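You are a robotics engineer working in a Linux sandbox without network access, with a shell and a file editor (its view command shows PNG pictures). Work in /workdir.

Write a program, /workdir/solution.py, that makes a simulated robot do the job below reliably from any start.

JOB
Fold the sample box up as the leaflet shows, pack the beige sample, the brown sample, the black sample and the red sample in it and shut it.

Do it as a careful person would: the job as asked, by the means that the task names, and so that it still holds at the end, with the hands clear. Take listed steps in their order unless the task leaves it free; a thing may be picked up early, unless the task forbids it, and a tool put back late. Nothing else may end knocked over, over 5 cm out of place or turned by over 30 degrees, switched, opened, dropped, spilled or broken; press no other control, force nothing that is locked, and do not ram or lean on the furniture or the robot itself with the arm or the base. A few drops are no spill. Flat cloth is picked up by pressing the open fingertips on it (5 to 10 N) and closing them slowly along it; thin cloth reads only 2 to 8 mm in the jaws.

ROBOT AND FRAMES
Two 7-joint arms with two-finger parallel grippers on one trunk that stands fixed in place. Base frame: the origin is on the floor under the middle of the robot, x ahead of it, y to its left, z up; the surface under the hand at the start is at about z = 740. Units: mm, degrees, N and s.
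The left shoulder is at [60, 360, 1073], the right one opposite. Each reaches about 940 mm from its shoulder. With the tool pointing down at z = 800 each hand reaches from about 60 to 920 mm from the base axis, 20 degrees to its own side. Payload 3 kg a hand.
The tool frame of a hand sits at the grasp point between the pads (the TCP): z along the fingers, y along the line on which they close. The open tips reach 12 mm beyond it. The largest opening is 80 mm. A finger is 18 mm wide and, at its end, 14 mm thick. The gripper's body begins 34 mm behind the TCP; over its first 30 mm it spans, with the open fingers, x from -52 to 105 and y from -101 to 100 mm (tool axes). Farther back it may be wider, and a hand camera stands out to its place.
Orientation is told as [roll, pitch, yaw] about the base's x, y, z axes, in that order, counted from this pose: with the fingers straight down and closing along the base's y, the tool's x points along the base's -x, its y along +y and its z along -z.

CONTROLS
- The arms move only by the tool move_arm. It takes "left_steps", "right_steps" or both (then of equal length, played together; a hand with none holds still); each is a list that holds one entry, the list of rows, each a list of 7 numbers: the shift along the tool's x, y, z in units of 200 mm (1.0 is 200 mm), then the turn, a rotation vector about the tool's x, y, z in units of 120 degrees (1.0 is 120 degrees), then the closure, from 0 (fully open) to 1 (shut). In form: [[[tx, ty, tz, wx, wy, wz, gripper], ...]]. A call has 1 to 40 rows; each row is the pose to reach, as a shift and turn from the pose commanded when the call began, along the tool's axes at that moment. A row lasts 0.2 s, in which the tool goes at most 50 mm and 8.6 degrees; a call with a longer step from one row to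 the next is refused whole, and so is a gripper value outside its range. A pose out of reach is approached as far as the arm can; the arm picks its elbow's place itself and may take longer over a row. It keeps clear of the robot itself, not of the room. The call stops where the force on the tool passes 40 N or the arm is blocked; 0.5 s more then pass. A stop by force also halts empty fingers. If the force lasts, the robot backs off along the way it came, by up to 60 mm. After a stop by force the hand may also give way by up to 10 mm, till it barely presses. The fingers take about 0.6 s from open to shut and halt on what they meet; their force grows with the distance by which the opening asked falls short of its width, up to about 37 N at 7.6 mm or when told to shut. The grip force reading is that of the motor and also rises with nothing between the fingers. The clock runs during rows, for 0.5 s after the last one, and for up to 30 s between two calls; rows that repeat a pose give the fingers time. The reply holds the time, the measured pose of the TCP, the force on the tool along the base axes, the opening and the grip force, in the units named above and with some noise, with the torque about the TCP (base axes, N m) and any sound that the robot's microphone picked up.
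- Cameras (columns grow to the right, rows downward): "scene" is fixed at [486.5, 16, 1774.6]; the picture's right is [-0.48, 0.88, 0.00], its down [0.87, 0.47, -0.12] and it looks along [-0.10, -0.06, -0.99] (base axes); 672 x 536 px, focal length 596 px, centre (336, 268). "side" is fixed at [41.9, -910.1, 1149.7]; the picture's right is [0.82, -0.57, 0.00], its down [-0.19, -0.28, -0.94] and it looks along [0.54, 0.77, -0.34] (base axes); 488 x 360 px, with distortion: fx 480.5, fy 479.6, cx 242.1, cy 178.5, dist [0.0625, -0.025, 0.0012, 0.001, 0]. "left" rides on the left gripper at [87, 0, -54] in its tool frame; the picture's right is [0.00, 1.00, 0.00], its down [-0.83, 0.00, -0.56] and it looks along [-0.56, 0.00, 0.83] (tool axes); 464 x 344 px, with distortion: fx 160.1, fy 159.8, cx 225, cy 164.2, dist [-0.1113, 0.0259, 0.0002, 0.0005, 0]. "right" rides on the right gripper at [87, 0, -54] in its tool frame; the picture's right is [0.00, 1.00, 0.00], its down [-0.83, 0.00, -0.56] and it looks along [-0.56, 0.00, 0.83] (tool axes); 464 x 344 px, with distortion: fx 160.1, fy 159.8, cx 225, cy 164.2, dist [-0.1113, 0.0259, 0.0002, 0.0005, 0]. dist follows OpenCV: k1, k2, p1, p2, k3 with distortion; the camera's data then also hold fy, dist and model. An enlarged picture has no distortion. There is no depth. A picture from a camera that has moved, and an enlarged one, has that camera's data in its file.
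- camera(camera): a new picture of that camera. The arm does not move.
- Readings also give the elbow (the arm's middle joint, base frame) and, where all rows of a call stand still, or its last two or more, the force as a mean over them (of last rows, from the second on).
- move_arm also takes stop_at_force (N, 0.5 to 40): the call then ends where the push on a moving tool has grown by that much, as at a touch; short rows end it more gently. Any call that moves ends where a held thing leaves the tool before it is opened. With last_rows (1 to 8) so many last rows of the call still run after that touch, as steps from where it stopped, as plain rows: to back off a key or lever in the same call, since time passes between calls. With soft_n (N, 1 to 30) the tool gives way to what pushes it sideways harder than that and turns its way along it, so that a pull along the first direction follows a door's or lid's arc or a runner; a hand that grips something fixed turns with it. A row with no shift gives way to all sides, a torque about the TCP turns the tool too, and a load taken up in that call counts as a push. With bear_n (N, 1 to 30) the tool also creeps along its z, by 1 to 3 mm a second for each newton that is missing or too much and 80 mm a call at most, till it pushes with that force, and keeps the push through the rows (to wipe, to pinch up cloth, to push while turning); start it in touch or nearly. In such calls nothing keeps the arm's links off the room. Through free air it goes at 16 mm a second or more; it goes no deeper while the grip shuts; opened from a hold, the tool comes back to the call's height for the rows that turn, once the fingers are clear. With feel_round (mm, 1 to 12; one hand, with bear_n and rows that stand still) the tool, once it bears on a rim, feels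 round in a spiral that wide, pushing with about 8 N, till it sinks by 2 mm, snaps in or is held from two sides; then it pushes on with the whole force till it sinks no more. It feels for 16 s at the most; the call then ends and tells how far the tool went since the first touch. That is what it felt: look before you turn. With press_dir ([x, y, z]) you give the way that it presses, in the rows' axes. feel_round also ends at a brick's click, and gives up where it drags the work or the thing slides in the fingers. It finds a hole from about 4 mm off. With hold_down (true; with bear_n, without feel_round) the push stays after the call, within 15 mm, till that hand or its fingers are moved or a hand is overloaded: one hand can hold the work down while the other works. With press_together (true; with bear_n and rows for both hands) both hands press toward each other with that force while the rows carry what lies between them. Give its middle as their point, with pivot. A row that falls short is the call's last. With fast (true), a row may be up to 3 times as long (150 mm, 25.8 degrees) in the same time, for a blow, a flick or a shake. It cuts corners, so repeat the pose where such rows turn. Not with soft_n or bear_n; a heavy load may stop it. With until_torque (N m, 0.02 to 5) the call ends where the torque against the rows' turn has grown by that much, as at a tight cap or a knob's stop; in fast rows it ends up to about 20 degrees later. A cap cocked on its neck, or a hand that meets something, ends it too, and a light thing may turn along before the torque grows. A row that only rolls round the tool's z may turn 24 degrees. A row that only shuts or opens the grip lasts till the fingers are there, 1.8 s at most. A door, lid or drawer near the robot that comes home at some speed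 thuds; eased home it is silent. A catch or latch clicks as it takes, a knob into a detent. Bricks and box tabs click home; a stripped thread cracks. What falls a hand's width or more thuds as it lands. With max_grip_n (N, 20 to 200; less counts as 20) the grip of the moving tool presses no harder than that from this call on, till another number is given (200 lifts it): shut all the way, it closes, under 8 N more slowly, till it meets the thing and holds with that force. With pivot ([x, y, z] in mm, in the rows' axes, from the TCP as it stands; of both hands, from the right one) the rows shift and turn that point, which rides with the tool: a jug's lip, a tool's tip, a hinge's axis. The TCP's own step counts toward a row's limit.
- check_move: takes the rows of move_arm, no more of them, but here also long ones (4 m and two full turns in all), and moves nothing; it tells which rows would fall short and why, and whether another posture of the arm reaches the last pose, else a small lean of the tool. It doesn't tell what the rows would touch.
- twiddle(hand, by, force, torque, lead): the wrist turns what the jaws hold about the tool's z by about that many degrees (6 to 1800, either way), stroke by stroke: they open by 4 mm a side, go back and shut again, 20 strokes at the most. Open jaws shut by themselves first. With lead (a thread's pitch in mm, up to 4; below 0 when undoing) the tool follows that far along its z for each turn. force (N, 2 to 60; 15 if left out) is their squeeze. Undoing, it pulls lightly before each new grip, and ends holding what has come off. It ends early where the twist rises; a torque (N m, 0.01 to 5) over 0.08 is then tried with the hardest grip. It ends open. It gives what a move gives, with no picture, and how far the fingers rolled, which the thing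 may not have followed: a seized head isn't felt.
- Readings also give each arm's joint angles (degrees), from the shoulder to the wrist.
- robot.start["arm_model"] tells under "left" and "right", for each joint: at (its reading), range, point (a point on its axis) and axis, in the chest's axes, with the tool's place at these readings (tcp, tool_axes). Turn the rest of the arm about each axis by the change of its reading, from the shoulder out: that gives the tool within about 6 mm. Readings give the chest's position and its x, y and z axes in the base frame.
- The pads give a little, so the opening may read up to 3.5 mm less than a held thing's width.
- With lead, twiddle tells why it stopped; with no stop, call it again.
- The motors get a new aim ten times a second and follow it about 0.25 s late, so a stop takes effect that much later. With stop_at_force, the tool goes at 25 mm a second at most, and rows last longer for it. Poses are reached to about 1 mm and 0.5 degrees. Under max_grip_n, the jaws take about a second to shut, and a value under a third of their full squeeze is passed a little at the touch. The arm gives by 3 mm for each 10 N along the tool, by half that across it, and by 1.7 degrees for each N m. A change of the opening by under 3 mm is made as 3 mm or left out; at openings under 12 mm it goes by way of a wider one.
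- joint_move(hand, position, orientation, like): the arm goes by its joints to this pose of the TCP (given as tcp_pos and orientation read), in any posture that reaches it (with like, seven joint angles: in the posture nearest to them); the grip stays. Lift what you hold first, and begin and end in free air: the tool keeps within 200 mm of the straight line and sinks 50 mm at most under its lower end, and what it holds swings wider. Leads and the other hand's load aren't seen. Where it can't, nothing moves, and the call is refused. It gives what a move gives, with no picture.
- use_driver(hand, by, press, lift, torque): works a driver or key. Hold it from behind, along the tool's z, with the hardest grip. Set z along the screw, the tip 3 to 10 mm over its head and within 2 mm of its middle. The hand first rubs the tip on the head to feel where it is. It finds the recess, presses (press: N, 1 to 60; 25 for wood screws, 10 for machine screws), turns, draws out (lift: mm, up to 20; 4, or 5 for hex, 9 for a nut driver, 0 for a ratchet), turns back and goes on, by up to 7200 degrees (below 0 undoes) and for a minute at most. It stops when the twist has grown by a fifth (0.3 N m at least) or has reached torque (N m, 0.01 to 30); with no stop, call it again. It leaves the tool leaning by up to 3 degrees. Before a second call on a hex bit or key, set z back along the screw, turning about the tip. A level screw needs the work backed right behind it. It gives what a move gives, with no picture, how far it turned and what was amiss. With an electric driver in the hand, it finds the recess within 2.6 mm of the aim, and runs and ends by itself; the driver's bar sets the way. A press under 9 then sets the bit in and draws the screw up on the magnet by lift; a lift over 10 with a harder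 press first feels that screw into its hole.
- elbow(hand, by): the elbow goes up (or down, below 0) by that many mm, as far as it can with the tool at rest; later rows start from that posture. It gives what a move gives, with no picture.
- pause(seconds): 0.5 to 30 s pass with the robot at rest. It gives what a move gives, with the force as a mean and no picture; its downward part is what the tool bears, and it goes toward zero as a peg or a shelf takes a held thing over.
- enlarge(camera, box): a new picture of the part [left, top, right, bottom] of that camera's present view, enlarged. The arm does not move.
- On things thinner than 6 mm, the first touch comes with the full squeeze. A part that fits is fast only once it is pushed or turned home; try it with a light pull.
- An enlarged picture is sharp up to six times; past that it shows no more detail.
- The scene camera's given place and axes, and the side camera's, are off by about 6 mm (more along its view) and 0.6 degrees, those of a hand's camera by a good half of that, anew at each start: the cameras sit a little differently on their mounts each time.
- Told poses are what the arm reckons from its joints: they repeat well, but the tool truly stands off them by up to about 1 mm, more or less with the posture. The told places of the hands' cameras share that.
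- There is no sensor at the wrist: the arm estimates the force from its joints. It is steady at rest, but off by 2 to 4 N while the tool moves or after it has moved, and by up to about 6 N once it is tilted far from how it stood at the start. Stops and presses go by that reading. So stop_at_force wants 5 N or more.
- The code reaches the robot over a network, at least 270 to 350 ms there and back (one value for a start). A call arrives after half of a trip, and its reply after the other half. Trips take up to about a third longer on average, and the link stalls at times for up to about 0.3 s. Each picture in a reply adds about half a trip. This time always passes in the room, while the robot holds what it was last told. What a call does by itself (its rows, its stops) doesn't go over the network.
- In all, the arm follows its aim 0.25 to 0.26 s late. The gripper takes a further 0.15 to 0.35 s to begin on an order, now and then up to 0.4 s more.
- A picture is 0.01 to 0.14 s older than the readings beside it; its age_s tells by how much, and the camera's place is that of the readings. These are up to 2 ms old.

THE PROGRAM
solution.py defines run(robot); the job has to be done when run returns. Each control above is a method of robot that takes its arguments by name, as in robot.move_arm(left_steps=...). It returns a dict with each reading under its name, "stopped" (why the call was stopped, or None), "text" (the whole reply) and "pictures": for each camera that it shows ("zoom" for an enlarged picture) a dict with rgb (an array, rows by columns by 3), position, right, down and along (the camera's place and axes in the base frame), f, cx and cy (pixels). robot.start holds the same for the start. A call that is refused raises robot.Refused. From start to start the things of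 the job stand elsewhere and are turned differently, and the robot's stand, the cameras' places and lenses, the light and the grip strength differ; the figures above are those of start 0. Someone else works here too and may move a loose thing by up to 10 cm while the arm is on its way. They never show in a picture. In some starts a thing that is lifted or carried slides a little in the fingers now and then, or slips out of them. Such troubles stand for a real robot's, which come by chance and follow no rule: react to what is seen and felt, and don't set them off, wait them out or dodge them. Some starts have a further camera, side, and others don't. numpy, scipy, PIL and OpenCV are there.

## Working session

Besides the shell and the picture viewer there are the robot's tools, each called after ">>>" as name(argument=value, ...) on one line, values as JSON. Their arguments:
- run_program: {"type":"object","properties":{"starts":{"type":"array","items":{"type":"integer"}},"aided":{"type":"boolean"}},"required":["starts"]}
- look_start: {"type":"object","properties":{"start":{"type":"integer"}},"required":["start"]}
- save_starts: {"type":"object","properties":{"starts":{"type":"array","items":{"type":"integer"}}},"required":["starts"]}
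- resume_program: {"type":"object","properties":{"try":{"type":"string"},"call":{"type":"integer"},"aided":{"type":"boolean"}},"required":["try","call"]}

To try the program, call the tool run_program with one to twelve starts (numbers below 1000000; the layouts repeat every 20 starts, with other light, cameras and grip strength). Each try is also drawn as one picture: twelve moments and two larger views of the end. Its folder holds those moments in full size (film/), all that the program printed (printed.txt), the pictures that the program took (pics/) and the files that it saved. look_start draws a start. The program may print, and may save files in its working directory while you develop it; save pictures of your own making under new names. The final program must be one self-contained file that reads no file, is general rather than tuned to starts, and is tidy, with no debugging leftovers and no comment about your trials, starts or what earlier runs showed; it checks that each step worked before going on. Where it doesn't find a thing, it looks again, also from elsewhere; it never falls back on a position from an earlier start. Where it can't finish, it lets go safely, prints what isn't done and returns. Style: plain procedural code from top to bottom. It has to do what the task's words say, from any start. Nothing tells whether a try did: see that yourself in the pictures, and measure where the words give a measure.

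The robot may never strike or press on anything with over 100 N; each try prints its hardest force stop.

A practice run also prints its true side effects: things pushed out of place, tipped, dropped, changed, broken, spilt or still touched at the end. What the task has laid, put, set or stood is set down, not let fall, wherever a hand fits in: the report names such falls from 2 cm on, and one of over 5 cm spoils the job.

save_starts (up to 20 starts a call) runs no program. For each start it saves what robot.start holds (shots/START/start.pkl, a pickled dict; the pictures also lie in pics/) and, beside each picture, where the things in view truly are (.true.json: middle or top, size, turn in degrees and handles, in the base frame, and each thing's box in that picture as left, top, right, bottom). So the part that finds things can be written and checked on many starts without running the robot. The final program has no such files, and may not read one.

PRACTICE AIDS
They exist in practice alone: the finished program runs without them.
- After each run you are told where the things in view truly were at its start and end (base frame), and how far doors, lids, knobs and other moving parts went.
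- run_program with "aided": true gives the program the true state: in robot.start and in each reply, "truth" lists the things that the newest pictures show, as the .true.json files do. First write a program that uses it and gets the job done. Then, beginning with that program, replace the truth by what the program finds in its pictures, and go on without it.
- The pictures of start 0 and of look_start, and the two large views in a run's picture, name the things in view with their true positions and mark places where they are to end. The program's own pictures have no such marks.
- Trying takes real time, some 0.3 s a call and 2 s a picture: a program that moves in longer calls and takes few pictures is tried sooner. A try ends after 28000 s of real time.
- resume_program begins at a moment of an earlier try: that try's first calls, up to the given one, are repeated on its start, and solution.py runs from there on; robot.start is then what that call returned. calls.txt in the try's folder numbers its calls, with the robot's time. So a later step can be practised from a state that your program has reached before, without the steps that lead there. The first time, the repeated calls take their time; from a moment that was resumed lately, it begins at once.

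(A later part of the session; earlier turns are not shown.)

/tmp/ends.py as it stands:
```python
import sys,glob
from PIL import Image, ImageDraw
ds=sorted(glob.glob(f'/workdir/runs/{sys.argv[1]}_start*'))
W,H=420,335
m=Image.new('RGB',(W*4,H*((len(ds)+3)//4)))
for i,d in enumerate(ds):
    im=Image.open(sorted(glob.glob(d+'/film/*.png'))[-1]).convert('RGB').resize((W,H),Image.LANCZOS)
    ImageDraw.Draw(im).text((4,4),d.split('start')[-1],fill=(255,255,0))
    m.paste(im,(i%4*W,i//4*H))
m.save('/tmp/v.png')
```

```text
truly, parts that move: sample box left back ear turns from 90 (shut) to 0 (open) degrees: 0 at the start, -60.4 to 157.9 on the way, 89.4 at the end; sample box left lid wing turns from 90 (shut) to 0 (open) degrees: 0 at the start, 0 to 154.8 on the way, 91.3 at the end; sample box lid turns from 90 (shut) to 0 (open) degrees: 0 at the start, -0.7 to 95 on the way, 95 at the end; sample box left side turns from 90 (shut) to 0 (open) degrees: 0 at the start, 0 to 155.1 on the way, 89.9 at the end; sample box back wall turns from 90 (shut) to 0 (open) degrees: -0 at the start, -0 to 90.7 on the way, 87.5 at the end; sample box lid flap turns from 90 (shut) to 0 (open) degrees: 0 at the start, 0 to 134.9 on the way, 84.7 at the end; sample box left front ear turns from 90 (shut) to 0 (open) degrees: -0 at the start, -59.8 to 158.2 on the way, 89.6 at the end; sample box right lid wing turns from 90 (shut) to 0 (open) degrees: 0 at the start, 0 to 155.6 on the way, 91.7 at the end
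pack the brown sample: the sample slipped out of the fingers
The box is folded, packed and shut.

start 261: the program ran to its end; ended at 975 s after 447 calls; force stops 7, the hardest at 40 N; side effects: none; picture: runs/083_start261/film.png
truly, at the start (base frame, mm): sample box middle [358.0, -285.0, 741.0], turned -177.0 degrees; sample middle [443.0, -17.0, 749.0], turned -157.0 degrees; sample box inside top [359.0, -286.0, 743.0], turned -177.0 degrees; sample middle [361.0, 87.0, 749.0], turned -63.0 degrees; sample middle [345.0, 220.0, 749.0], turned 116.0 degrees; sample middle [609.0, 140.0, 749.0], turned 37.0 degrees; sample box left side middle [469.0, -280.0, 741.0], turned to 0.0 degrees (shut 90.0, open 0.0); sample box left back ear middle [473.0, -384.0, 741.0], turned to 0.0 degrees (shut 90.0, open 0.0); sample box back wall middle [363.0, -390.0, 741.0], turned to -0.0 degrees (shut 90.0, open 0.0); sample box left front ear middle [463.0, -172.0, 741.0], turned to -0.0 degrees (shut 90.0, open 0.0); sample box left lid wing middle [468.0, -488.0, 741.0], turned to 0.0 degrees (shut 90.0, open 0.0); sample box front wall middle [353.0, -180.0, 741.0], turned to -0.0 degrees (shut 90.0, open 0.0); sample box lid middle [368.0, -490.0, 741.0], turned to 0.0 degrees (shut 90.0, open 0.0); sample box wall top middle [352.0, -153.0, 741.0], turned to -0.0 degrees (shut 90.0, open 0.0); sample box right side middle [248.0, -290.0, 741.0], turned to 0.0 degrees (shut 90.0, open 0.0); sample box right back ear middle [254.0, -395.0, 741.0], turned to 0.0 degrees (shut 90.0, open 0.0)
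truly, at the end (base frame, mm): sample box middle [399.0, -15.0, 741.0], turned -179.0 degrees; sample middle [349.0, -8.0, 752.0], turned -88.0 degrees; sample box inside top [399.0, -17.0, 743.0], turned -179.0 degrees; sample middle [402.0, -6.0, 752.0], turned -88.0 degrees; sample middle [453.0, -7.0, 752.0], turned 91.0 degrees; sample middle [403.0, -66.0, 752.0], turned 4.0 degrees; sample box wall top middle [397.0, 63.0, 789.0], turned to 83.4 degrees (shut 90.0, open 0.0); sample box left front ear middle [454.0, 65.0, 765.0], turned to 89.6 degrees (shut 90.0, open 0.0); sample box front wall middle [397.0, 67.0, 765.0], turned to 89.4 degrees (shut 90.0, open 0.0); sample box inner wall middle [397.0, 60.0, 766.0], turned to 95.7 degrees (shut 90.0, open 0.0); sample box lid flap middle [397.0, 55.0, 764.0], turned to 85.3 degrees (shut 90.0, open 0.0); sample box right front ear middle [339.0, 62.0, 765.0], turned to 89.6 degrees (shut 90.0, open 0.0); leaflet middle [734.0, -181.0, 873.0], turned -90.0 degrees; sample box left back ear middle [460.0, -92.0, 765.0], turned to 89.4 degrees (shut 90.0, open 0.0); sample box back wall middle [400.0, -98.0, 765.0], turned to 87.4 degrees (shut 90.0, open 0.0); sample box left side middle [485.0, -13.0, 765.0], turned to 89.8 degrees (shut 90.0, open 0.0)
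truly, parts that move: sample box left side turns from 90 (shut) to 0 (open) degrees: 0 at the start, 0 to 154 on the way, 89.8 at the end; sample box left back ear turns from 90 (shut) to 0 (open) degrees: 0 at the start, -56.5 to 159.8 on the way, 89.4 at the end; sample box back wall turns from 90 (shut) to 0 (open) degrees: -0 at the start, -0 to 90.7 on the way, 87.4 at the end; sample box left front ear turns from 90 (shut) to 0 (open) degrees: -0 at the start, -54.8 to 156.9 on the way, 89.6 at the end; sample box left lid wing turns from 90 (shut) to 0 (open) degrees: 0 at the start, 0 to 152.9 on the way, 90.1 at the end; sample box front wall turns from 90 (shut) to 0 (open) degrees: -0 at the start, -0 to 90.9 on the way, 89.4 at the end; sample box lid turns from 90 (shut) to 0 (open) degrees: 0 at the start, -1 to 94.4 on the way, 94.4 at the end; sample box wall top turns from 90 (shut) to 0 (open) degrees: -0 at the start, -0.4 to 97.4 on the way, 83.4 at the end
The box is folded, packed and shut.

start 265: the program ran to its end; ended at 924 s after 420 calls; force stops 0; side effects: none; picture: runs/083_start265/film.png
truly, at the start (base frame, mm): sample box middle [388.0, -197.0, 741.0], turned 174.0 degrees; sample middle [542.0, 206.0, 749.0], turned 38.0 degrees; sample box inside top [388.0, -199.0, 743.0], turned 174.0 degrees; sample middle [336.0, 262.0, 749.0], turned 175.0 degrees; sample middle [448.0, 137.0, 749.0], turned 74.0 degrees; sample middle [356.0, 118.0, 749.0], turned -160.0 degrees; sample box left side middle [498.0, -209.0, 741.0], turned to 0.0 degrees (shut 90.0, open 0.0); sample box left back ear middle [486.0, -313.0, 741.0], turned to 0.0 degrees (shut 90.0, open 0.0); sample box left front ear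 middle [509.0, -102.0, 741.0], turned to -0.0 degrees (shut 90.0, open 0.0); sample box back wall middle [377.0, -302.0, 741.0], turned to -0.0 degrees (shut 90.0, open 0.0); sample box front wall middle [400.0, -93.0, 741.0], turned to -0.0 degrees (shut 90.0, open 0.0); leaflet middle [706.0, -84.0, 873.0], turned -83.0 degrees; sample box wall top middle [403.0, -66.0, 741.0], turned to -0.0 degrees (shut 90.0, open 0.0); sample box inner wall middle [405.0, -40.0, 741.0], turned to 0.0 degrees (shut 90.0, open 0.0); sample box left lid wing middle [465.0, -415.0, 741.0], turned to 0.0 degrees (shut 90.0, open 0.0); sample box right side middle [279.0, -185.0, 741.0], turned to 0.0 degrees (shut 90.0, open 0.0)
truly, at the end (base frame, mm): sample box middle [369.0, 7.0, 741.0], turned 179.0 degrees; sample middle [317.0, 17.0, 752.0], turned 89.0 degrees; sample box inside top [369.0, 5.0, 743.0], turned 179.0 degrees; sample middle [370.0, 16.0, 752.0], turned -90.0 degrees; sample middle [422.0, 12.0, 752.0], turned 90.0 degrees; sample middle [368.0, -45.0, 752.0], turned 179.0 degrees; sample box wall top middle [370.0, 85.0, 789.0], turned to 87.6 degrees (shut 90.0, open 0.0); sample box left front ear middle [427.0, 84.0, 765.0], turned to 89.6 degrees (shut 90.0, open 0.0); sample box front wall middle [370.0, 88.0, 765.0], turned to 89.4 degrees (shut 90.0, open 0.0); sample box inner wall middle [370.0, 81.0, 766.0], turned to 91.5 degrees (shut 90.0, open 0.0); sample box lid flap middle [370.0, 77.0, 767.0], turned to 86.3 degrees (shut 90.0, open 0.0); sample box right front ear middle [312.0, 86.0, 765.0], turned to 89.6 degrees (shut 90.0, open 0.0); sample box left side middle [455.0, 5.0, 765.0], turned to 89.9 degrees (shut 90.0, open 0.0); sample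 box left lid wing middle [450.0, 1.0, 769.0], turned to 92.0 degrees (shut 90.0, open 0.0); sample box lid middle [368.0, -1.0, 788.0], turned to 93.3 degrees (shut 90.0, open 0.0); sample box left back ear middle [427.0, -73.0, 765.0], turned to 89.4 degrees (shut 90.0, open 0.0)
truly, parts that move: sample box left side turns from 90 (shut) to 0 (open) degrees: 0 at the start, 0 to 154.5 on the way, 89.9 at the end; sample box left back ear turns from 90 (shut) to 0 (open) degrees: 0 at the start, -58.6 to 159.1 on the way, 89.4 at the end; sample box left front ear turns from 90 (shut) to 0 (open) degrees: -0 at the start, -56 to 158.3 on the way, 89.6 at the end; sample box back wall turns from 90 (shut) to 0 (open) degrees: -0 at the start, -0 to 90.6 on the way, 87.4 at the end; sample box front wall turns from 90 (shut) to 0 (open) degrees: -0 at the start, -0 to 90.7 on the way, 89.4 at the end; sample box wall top turns from 90 (shut) to 0 (open) degrees: -0 at the start, -0.5 to 98.2 on the way, 87.6 at the end; sample box inner wall turns from 90 (shut) to 0 (open) degrees: 0 at the start, 0 to 107.3 on the way, 91.5 at the end; sample box left lid wing turns from 90 (shut) to 0 (open) degrees: 0 at the start, 0 to 156 on the way, 92 at the end
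The box is folded, packed and shut.

start 279: the program ran to its end; ended at 917 s after 425 calls; force stops 0; side effects: none; picture: runs/083_start279/film.png
truly, at the start (base frame, mm): sample box middle [660.0, -255.0, 741.0], turned 173.0 degrees; sample middle [799.0, 25.0, 749.0], turned 10.0 degrees; sample box inside top [660.0, -257.0, 743.0], turned 173.0 degrees; sample middle [615.0, 87.0, 749.0], turned -107.0 degrees; sample middle [644.0, 246.0, 749.0], turned -47.0 degrees; sample middle [765.0, 253.0, 749.0], turned -84.0 degrees; sample box right side middle [551.0, -242.0, 741.0], turned to 0.0 degrees (shut 90.0, open 0.0); sample box right front ear middle [563.0, -135.0, 741.0], turned to -0.0 degrees (shut 90.0, open 0.0); sample box right back ear middle [539.0, -346.0, 741.0], turned to 0.0 degrees (shut 90.0, open 0.0); sample box front wall middle [672.0, -150.0, 741.0], turned to -0.0 degrees (shut 90.0, open 0.0); sample box wall top middle [675.0, -124.0, 741.0], turned to -0.0 degrees (shut 90.0, open 0.0); sample box inner wall middle [678.0, -97.0, 741.0], turned to 0.0 degrees (shut 90.0, open 0.0); sample box back wall middle [648.0, -359.0, 741.0], turned to -0.0 degrees (shut 90.0, open 0.0); sample box right lid wing middle [536.0, -450.0, 741.0], turned to 0.0 degrees (shut 90.0, open 0.0); sample box left side middle [769.0, -268.0, 741.0], turned to 0.0 degrees (shut 90.0, open 0.0); sample box left front ear middle [782.0, -161.0, 741.0], turned to -0.0 degrees (shut 90.0, open 0.0)
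truly, at the end (base frame, mm): sample box middle [656.0, -17.0, 741.0], turned 178.0 degrees; sample middle [604.0, -5.0, 752.0], turned 88.0 degrees; sample box inside top [656.0, -18.0, 743.0], turned 178.0 degrees; sample middle [656.0, -7.0, 752.0], turned -91.0 degrees; sample middle [709.0, -9.0, 752.0], turned -91.0 degrees; sample middle [653.0, -68.0, 752.0], turned 178.0 degrees; sample box wall top middle [658.0, 62.0, 789.0], turned to 87.3 degrees (shut 90.0, open 0.0); sample box right front ear middle [601.0, 63.0, 765.0], turned to 89.6 degrees (shut 90.0, open 0.0); sample box front wall middle [658.0, 65.0, 765.0], turned to 89.4 degrees (shut 90.0, open 0.0); sample box lid flap middle [658.0, 54.0, 772.0], turned to 87.8 degrees (shut 90.0, open 0.0); sample box inner wall middle [658.0, 58.0, 766.0], turned to 91.9 degrees (shut 90.0, open 0.0); sample box left front ear middle [716.0, 60.0, 765.0], turned to 89.6 degrees (shut 90.0, open 0.0); sample box right back ear middle [594.0, -93.0, 765.0], turned to 89.4 degrees (shut 90.0, open 0.0); sample box right lid wing middle [575.0, -18.0, 772.0], turned to 92.3 degrees (shut 90.0, open 0.0); sample box right side middle [569.0, -14.0, 765.0], turned to 90.2 degrees (shut 90.0, open 0.0); sample box back wall middle [654.0, -99.0, 765.0], turned to 87.2 degrees (shut 90.0, open 0.0)
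truly, parts that move: sample box right side turns from 90 (shut) to 0 (open) degrees: 0 at the start, 0 to 154.3 on the way, 90.2 at the end; sample box right front ear turns from 90 (shut) to 0 (open) degrees: -0 at the start, -57.8 to 157.6 on the way, 89.6 at the end; sample box right back ear turns from 90 (shut) to 0 (open) degrees: 0 at the start, -57.8 to 156.5 on the way, 89.4 at the end; sample box front wall turns from 90 (shut) to 0 (open) degrees: -0 at the start, -0 to 91.5 on the way, 89.4 at the end; sample box wall top turns from 90 (shut) to 0 (open) degrees: -0 at the start, -0.5 to 98.2 on the way, 87.3 at the end; sample box inner wall turns from 90 (shut) to 0 (open) degrees: 0 at the start, 0 to 108.9 on the way, 91.9 at the end; sample box back wall turns from 90 (shut) to 0 (open) degrees: -0 at the start, -0 to 90.6 on the way, 87.2 at the end; sample box right lid wing turns from 90 (shut) to 0 (open) degrees: 0 at the start, 0 to 156.5 on the way, 92.3 at the end
The box is folded, packed and shut.
```

```bash
cd /workdir && python3 /tmp/ends.py 083; cmp solution.py backup/solution_082.py && echo same; sed -n 420,900p solution.py
```

```text
same
    return mask.astype(np.float32)


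def match_outline(view, frame, bends, reach, springy=()):
    """Pairs points on the box's expected outline with the edges of card seen within reach of them.
    The springy panels, whose angles are only roughly known, take no part, and beyond the table's edge
    the outline need not show."""
    frames = panel_frames(frame, bends)
    mask = silhouette(view, frame, bends)
    valid = view.valid * (1 - cv2.dilate(silhouette(view, frame, bends, springy), np.ones((7, 7))))
    steps = np.arange(-reach - 1.5, reach + 1.6, 0.25)
    matches, expected = [], 0
    for name, (points, normals) in RIMS.items():
        axes, origin = frames[name]
        sight = (view.position - origin) @ axes - points
        points = points - np.outer(np.sign(sight[:, 2]) * np.sign((sight * normals).sum(1)), UP) * CARD / 2
        pixels = project(view, points @ axes.T + origin)
        along = project(view, (points + np.cross(UP, normals)) @ axes.T + origin) - pixels
        out = along[:, ::-1] * [1, -1] / (np.linalg.norm(along, axis=1, keepdims=True) + 1e-9)
        ends = pixels[:, None] + out[:, None] * np.array([[-3], [3]])
        sides = pick(mask, ends)
        out *= np.sign(sides[:, :1] - sides[:, 1:])
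        usable = (np.abs(sides[:, 0] - sides[:, 1]) > 0.9) & (pick(valid, ends).min(1) > 0.99)
        usable &= pick(mask, pixels[:, None] + 1.5 * out[:, None])[:, 0] < 0.7
        if not usable.any():
            continue
        points, pixels, out = points[usable], pixels[usable], out[usable]
        line = pixels[:, None] + out[:, None] * steps[:, None]
        profile = cv2.blur(np.minimum(pick(view.warmth, line), S.tint[view.hand][1] + CARD_WARMTH), (5, 1))
        drop = (profile[:, :-8] - profile[:, 8:]) * (pick(view.valid, line)[:, 4:-4] > 0.99)
        drop *= drop == cv2.dilate(drop, np.ones((1, 7)))
        offsets = steps[4:-4][(drop * (1 - 0.3 * np.abs(steps[4:-4]) / reach)).argmax(1)]
        found = (drop.max(1) > CARD_WARMTH / 5) & (np.abs(offsets) <= reach)
        backdrop = on_table(view.position, points @ axes.T + origin)
        expected += (found | (room(S.to_edge, backdrop) > 0)).sum()
        matches.append((name, points[found], (pixels + out * (offsets[:, None] - CARD_BLOOM))[found], out[found]))
    return matches, expected


def fit_box(views, frame, cameras=(), slant=None, reaches=(9, 5, 3, 2.5)):
    """Fits the box's place to the outlines in the views, and with it the errors of the named cameras, or the slant
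    of one panel, which is given with a first guess.  While the floor slants, the back wall lies flat, and the
    other way round."""
    start = np.r_[frame, slant[1] if slant else 0.0, np.zeros(6 * len(cameras))]
    doubt = np.r_[5, 5, 1.5, 5, [2, 2, 4, 0.2, 0.2, 0.2] * len(cameras)]

    def bends(values):
        if not slant:
            return S.bends
        lying = {} if PANELS[slant[0]][0] else {"floor": 0.0, "back wall": 0.0}
        return {**S.bends, **lying, slant[0]: wrap(values[3])}

    def misses(values):
        frames, errors = panel_frames(values[:3], bends(values)), dict(zip(cameras, values[4:].reshape(-1, 6)))
        result = [(values - start) / doubt * 0.6]
        for view, (matches, _) in zip(views, matched):
            if matches:
                points = np.vstack([p @ frames[name][0].T + frames[name][1] for name, p, _, _ in matches])
                seen, out = (np.vstack([match[k] for match in matches]) for k in (2, 3))
                result.append(((project(view, points, errors.get(view.hand)) - seen) * out).sum(1))
        return np.concatenate(result)

    values = start
    for reach in reaches:
        matched = [match_outline(view, values[:3], bends(values), reach, S.springy) for view in views]
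        values = least_squares(misses, values, loss="cauchy", f_scale=reach / 4, x_scale=doubt, max_nfev=12).x
        S.camera_error.update(zip(cameras, values[4:].reshape(-1, 6)))
    hits = int((np.abs(misses(values)[len(values):]) < 1.8).sum())
    expected = sum(count for _, count in matched)
    return SimpleNamespace(frame=values[:3], bends=bends(values), hits=hits, expected=expected,
                           share=hits / max(1, expected))


def fit_slant(view, panels):
    """The best fit with one of these panels at whatever slant the view shows."""
    fits = [fit_box([view], S.box, slant=(panel, angle)) for panel in panels for angle in (5, 20, 35, 50, 65)]
    return max(fits, key=lambda fit: 2 * fit.hits - fit.expected)


def search_box(view, frame, span, yaws):
    """The place within span of the given one where the box's outline fits the card in the view best."""
    step, shifts = 4.0, int(span / 4)
    near = grid(*[np.arange(-110, 111) * step] * 2) + [frame[0], frame[1], TABLE]
    wide = grid(*[np.arange(-110 - shifts, 111 + shifts) * step] * 2) + [frame[0], frame[1], TABLE]
    seen = pick(cardness(view), project(view, wide))
    best = -np.inf, frame
    for yaw in yaws:
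        frames = panel_frames((frame[0], frame[1], yaw), S.bends)
        shape = np.zeros(near.shape[:2], np.uint8)
        for name in PANELS:
            cast = on_table(view.position, CORNERS[name] @ frames[name][0].T + frames[name][1])
            paint(shape, (cast - near[0, 0])[:, 1::-1] / step)
        shape = shape.astype(np.float32)
        score = cv2.matchTemplate(seen, shape - cv2.GaussianBlur(shape, (0, 0), 4), cv2.TM_CCORR)
        i, j = np.unravel_index(score.argmax(), score.shape)
        if score[i, j] > best[0]:
            best = score[i, j], np.array([frame[0] + (i - shifts) * step, frame[1] + (j - shifts) * step, yaw])
    return best[1]


def locate(hand):
    """Looks where the box is now and how far a half-folded panel stands up, and returns the view.  While the
    box is held down, its steady panels may be out of sight."""
    view = look(hand)
    fit = fit_slant(view, S.half_folded) if S.half_folded - S.springy else fit_box([view], S.box)
    if S.holds and fit.expected < 30:
        return view
    if fit.share < 0.8:
        other = fit_box([view], search_box(view, S.box, 130, S.box[2] + np.arange(-39, 40, 3)))
        if other.hits > 1.2 * fit.hits and other.share > fit.share:
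            fit = other
    if fit.hits < 20 or fit.share < 0.5:
        raise Lost("the box was not seen clearly")
    S.box, S.bends = fit.frame, fit.bends
    return view


def locate_from_above():
    """Searches a wider stretch of the table for the box, from high up."""
    move("left", raised("left", 300))
    swing("left", at([np.clip(S.box[0], 450, 600), S.box[1] + 60, 300], lean(-90), S.aim["left"][2], BASE))
    view = look("left")
    fit = fit_box([view], search_box(view, S.box, 200, S.box[2] + np.arange(-45, 46, 3)))
    if fit.hits > 30 and fit.share > 0.5:
        S.box = fit.frame


def card_seen(view, points):
    """Whether card is seen at those of these points that lie over the table and that the box should not hide."""
    pixels = project(view, points)
    telling = pick(view.valid - cv2.dilate(silhouette(view, S.box, S.bends), np.ones((7, 7))), pixels) > 0.99
    telling &= room(S.to_edge, on_table(view.position, points)) > 0
    return telling.sum() > 28 and pick(cardness(view), pixels)[telling].mean() > -0.2


def still_out(view, name, *parents):
    """Whether card is seen where a panel would be if it and these parents were not folded."""
    axes, origin = panel_frames(S.box, {**S.bends, **dict.fromkeys((name, *parents), 0)})[name]
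    low, high = CORNERS[name].min(0), CORNERS[name].max(0)
    shares = np.linspace(0.15, 0.85, 12)
    return card_seen(view, (low + grid(shares, shares, 0.5) * (high - low)) @ axes.T + origin)


# ---------------------------------------------------------------- finding the samples and the free table

# Each sample's top against the table: its log brightness, the root of its redness, and the spread of that.
LOOKS = {"beige": (0.33, 0.34, 0.07), "brown": (-0.33, 0.42, 0.08),
         "black": (-0.42, 0.13, 0.1), "red": (-0.45, 0.85, 0.17)}
WAYS = [(axis, way) for axis in (0, 1) for way in (1, -1)]


def band(image, axis, first, last):
    """Each pixel's mean over the pixels from first to last steps further along an axis."""
    steps = np.arange(-np.ceil(max(abs(first), abs(last))), np.ceil(max(abs(first), abs(last))) + 1)
    kernel = np.clip(np.minimum(steps - min(first, last), max(first, last) - steps) + 1, 0, 1)
    kernel = (kernel / kernel.sum()).astype(np.float32)
    return cv2.filter2D(image, -1, kernel[:, None] if axis == 0 else kernel[None], borderType=cv2.BORDER_CONSTANT)


def outer_edges(view, ticks, frame):
    """For each way out of a block that stands square to the frame: where its outline may run, and where
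    the view can tell.  A side that faces the camera ends at its foot, any other at its top."""
    eye, step, slopes, valid = within(view.position, frame), ticks[1] - ticks[0], [], []
    for height in (0.5, SAMPLE[2] - 0.5):
        pixels = project(view, place(grid(ticks, ticks, height), frame))
        colour = pick(view.colour, pixels)
        slopes.append([np.sqrt(cv2.Sobel(colour, -1, axis, 1 - axis) ** 2 @ np.ones(3, np.float32)) / 8
                       for axis in (0, 1)])
        valid.append(pick(view.valid, pixels))
    edges = {}
    for axis, way in WAYS:
        facing = np.expand_dims(way * (eye[axis] - ticks) > 0, 1 - axis)
        slope, seen = np.where(facing, slopes[0][axis], slopes[1][axis]), np.where(facing, *valid)
        beyond = band(slope, axis, 3 * way, 6 * way)
        crest = slope / (cv2.dilate(slope, np.ones((5, 1) if axis == 0 else (1, 5))) + 1e-4)
        sharp = np.clip((slope - beyond - 0.01) / (beyond + 0.025), 0, 1) * crest ** 2 * seen
        if step < 2:
            sharp = 0.77 * cv2.dilate(sharp, np.ones((3, 1) if axis == 0 else (1, 3)))
        edges[axis, way] = 1.5 * band(sharp, axis, -1.6 / step, 1.6 / step), seen
    return edges


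def find_samples(views, middle, span, step):
    """Blocks of a sample's size within span of middle, the most likely first."""
    ticks = np.arange(-int(span / step), int(span / step) + 1) * step
    found = []
    for yaw in np.arange(0, 90, 2.5 * step):
        frame = (*middle, yaw)
        edges = [outer_edges(view, ticks, frame) for view in views]
        edges = {key: sum(e[key][0] for e in edges) / np.maximum(sum(e[key][1] for e in edges), 1) for key in WAYS}
        for size, quarter in ((SAMPLE[:2], 0), (SAMPLE[1::-1], 90)):
            score = 1
            for axis, way in WAYS:
                run, out = 0.42 * size[1 - axis] / step, way * (size[axis] / 2 - 0.7) / step
                score = score * band(band(edges[axis, way], 1 - axis, -run, run), axis, out, out)
            for i, j in np.argwhere((score == cv2.dilate(score, np.ones((15, 15)))) & (score > 0.02)):
                found.append((score[i, j], np.array([*place([ticks[i], ticks[j], 0], frame)[:2], yaw + quarter])))
    samples = []
    for score, frame in sorted(found, key=lambda item: -item[0]):
        if all(np.linalg.norm(frame[:2] - other.frame[:2]) > 40 for other in samples):
            samples.append(SimpleNamespace(frame=frame, score=score, colour=top_colour(views, frame)))
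    return samples


def top_colour(views, frame):
    """Brightness, redness and warmth of a sample's top, against the table's."""
    top = place(grid(np.linspace(-27, 27, 10), np.linspace(-17, 17, 7), SAMPLE[2]), frame)
    around = place(grid(np.linspace(-80, 80, 12), np.linspace(-70, 70, 12)), frame)
    found = []
    for view in views:
        colours = [pick(view.colour, project(view, points))[pick(view.valid, project(view, points)) > 0.99]
                   for points in (top, around)]
        if len(colours[0]) > top[..., 0].size / 2:
            found.append([np.percentile(colours[0][:, 1], 30) - np.median(colours[1][:, 1]),
                          *(np.median(chroma(colours[0]), 0) - S.tint[view.hand])])
    return np.mean(found, 0) if found else np.zeros(3)


CELL = 4.0
MAP = grid(np.arange(150, 1050, CELL), np.arange(-750, 600, CELL), TABLE)


def disc(radius):
    return cv2.getStructuringElement(cv2.MORPH_ELLIPSE, (2 * int(radius / CELL) + 1,) * 2)


def map_table(views):
    """Finds the table top as the smooth stretch of its tint round the blank, and the leaflet as the
    large gap in that stretch."""
    blank = np.zeros(MAP.shape[:2], np.uint8)
    for name, (axes, origin) in list(panel_frames(S.box, {}).items())[1:]:
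        paint(blank, (CORNERS[name] @ axes.T + origin - MAP[0, 0])[:, 1::-1] / CELL)
    blank, bare = cv2.dilate(blank, disc(24)), np.zeros_like(blank)
    for view in views:
        colour = cv2.GaussianBlur(view.colour, (0, 0), 1)
        slope = np.hypot(cv2.Sobel(colour, -1, 1, 0), cv2.Sobel(colour, -1, 0, 1)).max(2) / 8
        plain = (slope < 0.04) & (np.abs(cv2.blur(chroma(colour), (3, 3)) - S.tint[view.hand]) < [0.055, 0.08]).all(2)
        plain = (pick(plain * view.valid, project(view, MAP)) > 0.5).astype(np.uint8)
        count, labels, stats, _ = cv2.connectedComponentsWithStats(cv2.morphologyEx(plain, cv2.MORPH_OPEN, disc(8)))
        for label in range(1, count):
            if stats[label, cv2.CC_STAT_AREA] * CELL ** 2 > 150 ** 2 and blank[labels == label].any():
                bare[labels == label] = 1
    if not bare.any():
        raise GiveUp("the table top was not found")
    top = np.zeros_like(bare)
    paint(top, np.argwhere(cv2.morphologyEx(bare, cv2.MORPH_OPEN, disc(24)))[:, ::-1])
    hidden = cv2.morphologyEx(top & ~(bare | blank) & 1, cv2.MORPH_OPEN, disc(16))
    _, labels, stats, _ = cv2.connectedComponentsWithStats(hidden)
    behind = MAP[..., 0] > S.box[0] + 100
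    sizes = np.bincount(labels[behind & (labels > 0)], minlength=1)
    leaflet = (labels == sizes.argmax()) & (labels > 0)
    S.to_edge = cv2.distanceTransform(top, cv2.DIST_L2, 5) * CELL
    S.to_leaflet = cv2.distanceTransform((~leaflet).astype(np.uint8), cv2.DIST_L2, 5) * CELL


def room(distances, points):
    """Looks points of the base frame up in one of the table's distance maps."""
    cells = np.round((np.asarray(points)[..., :2] - MAP[0, 0, :2]) / CELL).astype(int)
    cells = np.clip(cells, 0, np.array(distances.shape) - 1)
    return distances[cells[..., 0], cells[..., 1]]


def see_samples(views, middle, span, step):
    """Notes where the samples that aren't packed yet lie, as far as the views show; returns their colours."""
    found = [sample for sample in find_samples(views, middle, span, step)
             if sample.score > 0.15 and room(S.to_edge, sample.frame) > 0 and room(S.to_leaflet, sample.frame) > 0]
    wanted = [colour for colour in COLOURS if colour not in S.packed]
    costs = np.full((len(wanted), len(found) + len(wanted)), 12.0)
    for i, colour in enumerate(wanted):
        brightness, redness, spread = LOOKS[colour]
        for j, sample in enumerate(found):
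            moved = np.linalg.norm(sample.frame[:2] - S.samples[colour][:2]) if colour in S.samples else 0
            costs[i, j] = (((sample.colour[0] - brightness) / 0.35) ** 2 + min(moved / 30, 2) + 0.8 / sample.score
                           + ((np.sqrt(max(sample.colour[1], 0)) - redness) / spread) ** 2 - 2)
            costs[i, j] += sum(99 if other in S.packed else 4 for other, frame in S.samples.items()
                               if other != colour and np.linalg.norm(sample.frame[:2] - frame[:2]) < 20)
    seen = {wanted[i]: found[j].frame for i, j in zip(*linear_sum_assignment(costs)) if j < len(found)}
    S.samples.update(seen)
    return set(seen)


# ---------------------------------------------------------------- getting ready

def survey():
    """Finds the blank and the table from high up, with both hands' cameras."""
    views = []
    for x, tilt in ((620, 0), (470, 20)):
        move_both(at([x, 200, 335], lean(0, 0, tilt), 80, BASE), at([x, -200, 335], lean(0, 0, tilt), 80, BASE), rest=2)
        views += [look(hand) for hand in HANDS]
    S.tint = {hand: table_tint([view for view in views if view.hand == hand]) for hand in HANDS}
    fits = [fit_box([view], search_box(view, (520, -150, 0), 300, np.arange(-60, 61, 3))) for view in views]
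    fit = max(fits, key=lambda fit: fit.hits)
    if fit.hits < 60:
        raise Hitch("the blank was not seen")
    S.box = fit.frame
    map_table(views)
    return views


def calibrate_cameras():
    """Looks at the blank from two heights, with the hands turned two ways, which shows how the cameras sit."""
    def station(hand, height):
        return at([x, y + (120 if hand == "left" else -200), height], lean(yaws[hand]), 80, BASE)

    x, y = np.clip(S.box[0], 450, 640), np.clip(S.box[1], -270, -60)
    views = []
    for yaws in ({"right": 90, "left": -90}, {"right": 180, "left": 0}):
        for hand in yaws:
            swing(hand, station(hand, 200))
        for height in (70, 200):
            play({hand: station(hand, height) for hand in HANDS}, rest=2)
            views += [look(hand) for hand in HANDS]
    start = fit_box(views[-1:], search_box(views[-1], S.box, 130, S.box[2] + np.arange(-39, 40, 3)))
    fit = fit_box(views, start.frame, cameras=HANDS, reaches=(12, 7, 4, 2, 2))
    if fit.share < 0.7:
        S.camera_error = {hand: np.zeros(6) for hand in HANDS}
        raise Hitch("the views of the blank do not agree")
    S.box = fit.frame


def look_for_samples(wanted, views=()):
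    """Looks from one place after another till the wanted samples are seen."""
    missing = set(wanted) - (see_samples(views, (570, 110), 400, 2) if views else set())
    for x, y, yaw in ((580, 200, 0), (480, 160, -180), (580, 260, -90), (680, 120, 0), (560, -40, 0), (440, 0, -180)):
        if not missing:
            return
        move("left", raised("left", 290))
        swing("left", at([x, y, 290], lean(yaw), 80, BASE))
        missing -= see_samples([look("left")], (x, y), 330, 2)
    if missing:
        raise GiveUp(f"could not find the {' and '.join(sorted(missing))} sample")


def work_place():
    """The box's place for folding: square, between the arms, on the table and clear of the leaflet."""
    hands_reach = [(232, -90, 0), (232, -20, 0), (215, -270, 0), (215, -200, 0), (195, 130, 0), (140, 190, 0)]
    chosen = None
    for x in range(350, 670, 5):
        frame = np.array([x, np.interp(x, (360, 410), (0, WORK_Y)), 0.0])
        gap = room(S.to_leaflet, place(hands_reach, frame)).min()
        if chosen is not None and gap < np.interp(x, (380, 420), (4, 14)):
            break
        chosen = frame
        if x >= WORK_X and room(S.to_edge, frame) > 170 or x >= 600 and room(S.to_edge, frame) > 115:
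            break
    return chosen


def rectangle_gap(points, frame, low, high):
    """How far points of the base frame lie outside a rectangle that is given in another frame."""
    local = within(points, frame)[..., :2]
    beyond = np.maximum(np.subtract(low, local), local - high)
    return np.linalg.norm(np.maximum(beyond, 0), axis=-1) + np.minimum(beyond.max(-1), 0)


def out_of_the_way(points):
    """By how much samples at these points keep clear of the blank's way, the folding and the leaflet."""
    gaps = [rectangle_gap(points, S.box + share * (S.work - S.box), (-140, -325), (140, 190)) - 55
            for share in np.linspace(0, 1, 9)]
    gaps += [rectangle_gap(points, S.work, (-180, -360), (180, 240)) - 45, room(S.to_leaflet, points) - 120,
             740 - np.linalg.norm(points[..., :2] - SHOULDER["left"], axis=-1)]
    return np.min(gaps, axis=0)


def leaflet_gap(start, end):
    """How near the straight way between two points comes to the leaflet."""
    start, end = np.asarray(start)[..., :2], np.asarray(end)[..., :2]
    return np.min([room(S.to_leaflet, start + share * (end - start)) for share in np.linspace(0, 1, 12)], axis=0)


def best_grip(colour, lengthwise_only):
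    """The grip on a sample that leaves the hand most room: (frame, lean, opening, sample's width, room).
    For a sample far from the shoulder or close to it, the wrist leans toward a middling reach."""
    x, y, yaw = S.samples[colour]
    half = np.array(SAMPLE[:2]) / 2
    out = np.array([x, y]) - SHOULDER["left"]
    reach = np.linalg.norm(out)
    grips = []
    for quarter in (90, 270) if lengthwise_only else (0, 90, 180, 270):
        frame = np.array([x, y, wrap(yaw + quarter, -225)])
        span = SAMPLE[0] if quarter % 180 else SAMPLE[1]
        opening = min(80, span + 20)
        outward = out @ [cos(frame[2]), sin(frame[2])] / reach
        tilt = 0.0 if 300 < reach < 760 else -18.0 if (outward > 0) == (reach > 500) else 30.0
        wrist = reach + 207 * sin(tilt) * outward
        fingers = place([(u, s * (opening / 2 + v), 0) for u in (-10, 0, 10) for v in (0, 7, 15)
                         for s in (1, -1)], frame)
        body = place(np.add(HAND_OUTLINE, [tilt, 0, 0]), frame)
        gaps = [rectangle_gap(fingers, other, -half, half).min() for name, other in S.samples.items() if name != colour]
        gaps += [room(S.to_leaflet, body).min() - 5, 785 - wrist, wrist - 280, 15]
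        if S.bends["front wall"]:
            gaps.append(np.abs(rectangle_gap(fingers, S.box, *TRAY)).min() - 4)
        grips.append((min(gaps) - abs(frame[2] + 45) / 40, (frame, tilt, opening, span, min(gaps))))
    return max(grips, key=lambda grip: grip[0])[1]


def hover(frame, tilt, opening, height):
    """Brings the left hand over a sample.  From afar it swings there above whatever is in the way, and comes
    to a sample near the shoulder from further out."""
    pose = at([0, 0, height], lean(0, 0, tilt), opening, frame)
    if np.linalg.norm(pose[0] - S.aim["left"][0]) > 130 or np.linalg.norm(turn_between(pose, S.aim["left"])) > 40:
        travel = 120 if leaflet_gap(S.aim["left"][0], frame) > 170 else 290
        out = frame[:2] - SHOULDER["left"]
        further = frame + [*out * max(0, 400 / np.linalg.norm(out) - 1), 0]
        move("left", raised("left", travel))
        swing("left", at([0, 0, travel], lean(0, 0, tilt), opening, further))
    settle("left", pose)


def take(colour, lengthwise_only):
    """Picks a sample up with the left hand and returns the grip, or None if it can't be taken squarely by its ends
    when that is asked."""
    for count in range(6):
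        frame, tilt, opening, span, gap = best_grip(colour, lengthwise_only)
        if lengthwise_only and (gap < 2 or tilt):
            return None
        hover(frame, tilt, opening, 40 if count else 90)
        before = S.samples[colour]
        if colour not in see_samples([look("left")], frame[:2], 160, 1):
            look_for_samples([colour])
        if count and np.linalg.norm(S.samples[colour][:2] - before[:2]) < 4:
            break
    frame, tilt, opening, span, gap = best_grip(colour, lengthwise_only)
    hover(frame, tilt, opening, 30)
    low = GRIP_HEIGHT + 9 * abs(sin(tilt))
    if not lower(at([0, 0, low], lean(0, 0, tilt), opening, frame)):
        raise Hitch(f"the fingers came down on something at the {colour} sample")
    set_opening("left", 0)
    if abs(width("left") - span + 1) > 4:
        set_opening("left", 80)
        raise Hitch(f"the {colour} sample is not between the fingers")
    return frame, tilt, opening, span


def lower(pose):
    """Lowers the left hand till it touches something; tells whether it came within 3 mm of the pose."""
    for _ in range(4):
        before = measured("left")[0][2]
        if not feel("left", pose, 5, 7) or measured("left")[0][2] - pose[0][2] < 3:
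            return True
        if before - measured("left")[0][2] < 1:
            break
    return False


def check_hold(colour, span):
    """If the sample is lost, the fingers open and that is a hitch."""
    if abs(width("left") - span + 1) > 5:
        set_opening("left", 80)
        S.samples[colour][:2] = S.aim["left"][0][:2]
        raise Hitch("the sample slipped out of the fingers")


def carry(colour, way, span):
    """Carries the held sample along a way."""
    stopped = move("left", way, 25, rest=1, may_stop=True)
    check_hold(colour, span)
    if stopped:
        move("left", [raised("left", 75), (way[-1][0] + 45 * UP, *way[-1][1:]), way[-1]], 25, rest=1, may_stop=True)
        check_hold(colour, span)


def at_the_tray(frame):
    """Whether a sample there has to be lifted over the walls to get away."""
    return S.bends["front wall"] and rectangle_gap([*frame[:2], TABLE], S.box, *TRAY) < 45


def put_aside(colour, grip):
    """Sets the held sample down on the nearest free spot that is out of the way."""
    frame, tilt, opening, span = grip
    spots = grid(np.arange(300, 820, 10), np.arange(100, 480, 10), TABLE).reshape(-1, 3)
    margins = [out_of_the_way(spots), room(S.to_edge, spots) - 55,
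               np.linalg.norm(spots[:, :2] - SHOULDER["left"], axis=1) - 380,
               leaflet_gap(frame, spots) - min(120, room(S.to_leaflet, frame)) + 10]
    margins += [np.linalg.norm(spots[:, :2] - other[:2], axis=1) - 100 for name, other in S.samples.items()
                if name != colour]
    value = np.minimum(np.min(margins, axis=0), 10) - np.linalg.norm(spots[:, :2] - frame[:2], axis=1) / 50
    spot = np.array([*spots[value.argmax(), :2], frame[2]])
    low = GRIP_HEIGHT + 9 * abs(sin(tilt))
    height = low + (70 if at_the_tray(S.aim["left"][0]) else 25)
    carry(colour, [raised("left", height), at([0, 0, height], lean(0, 0, tilt), 0, spot)], span)
```

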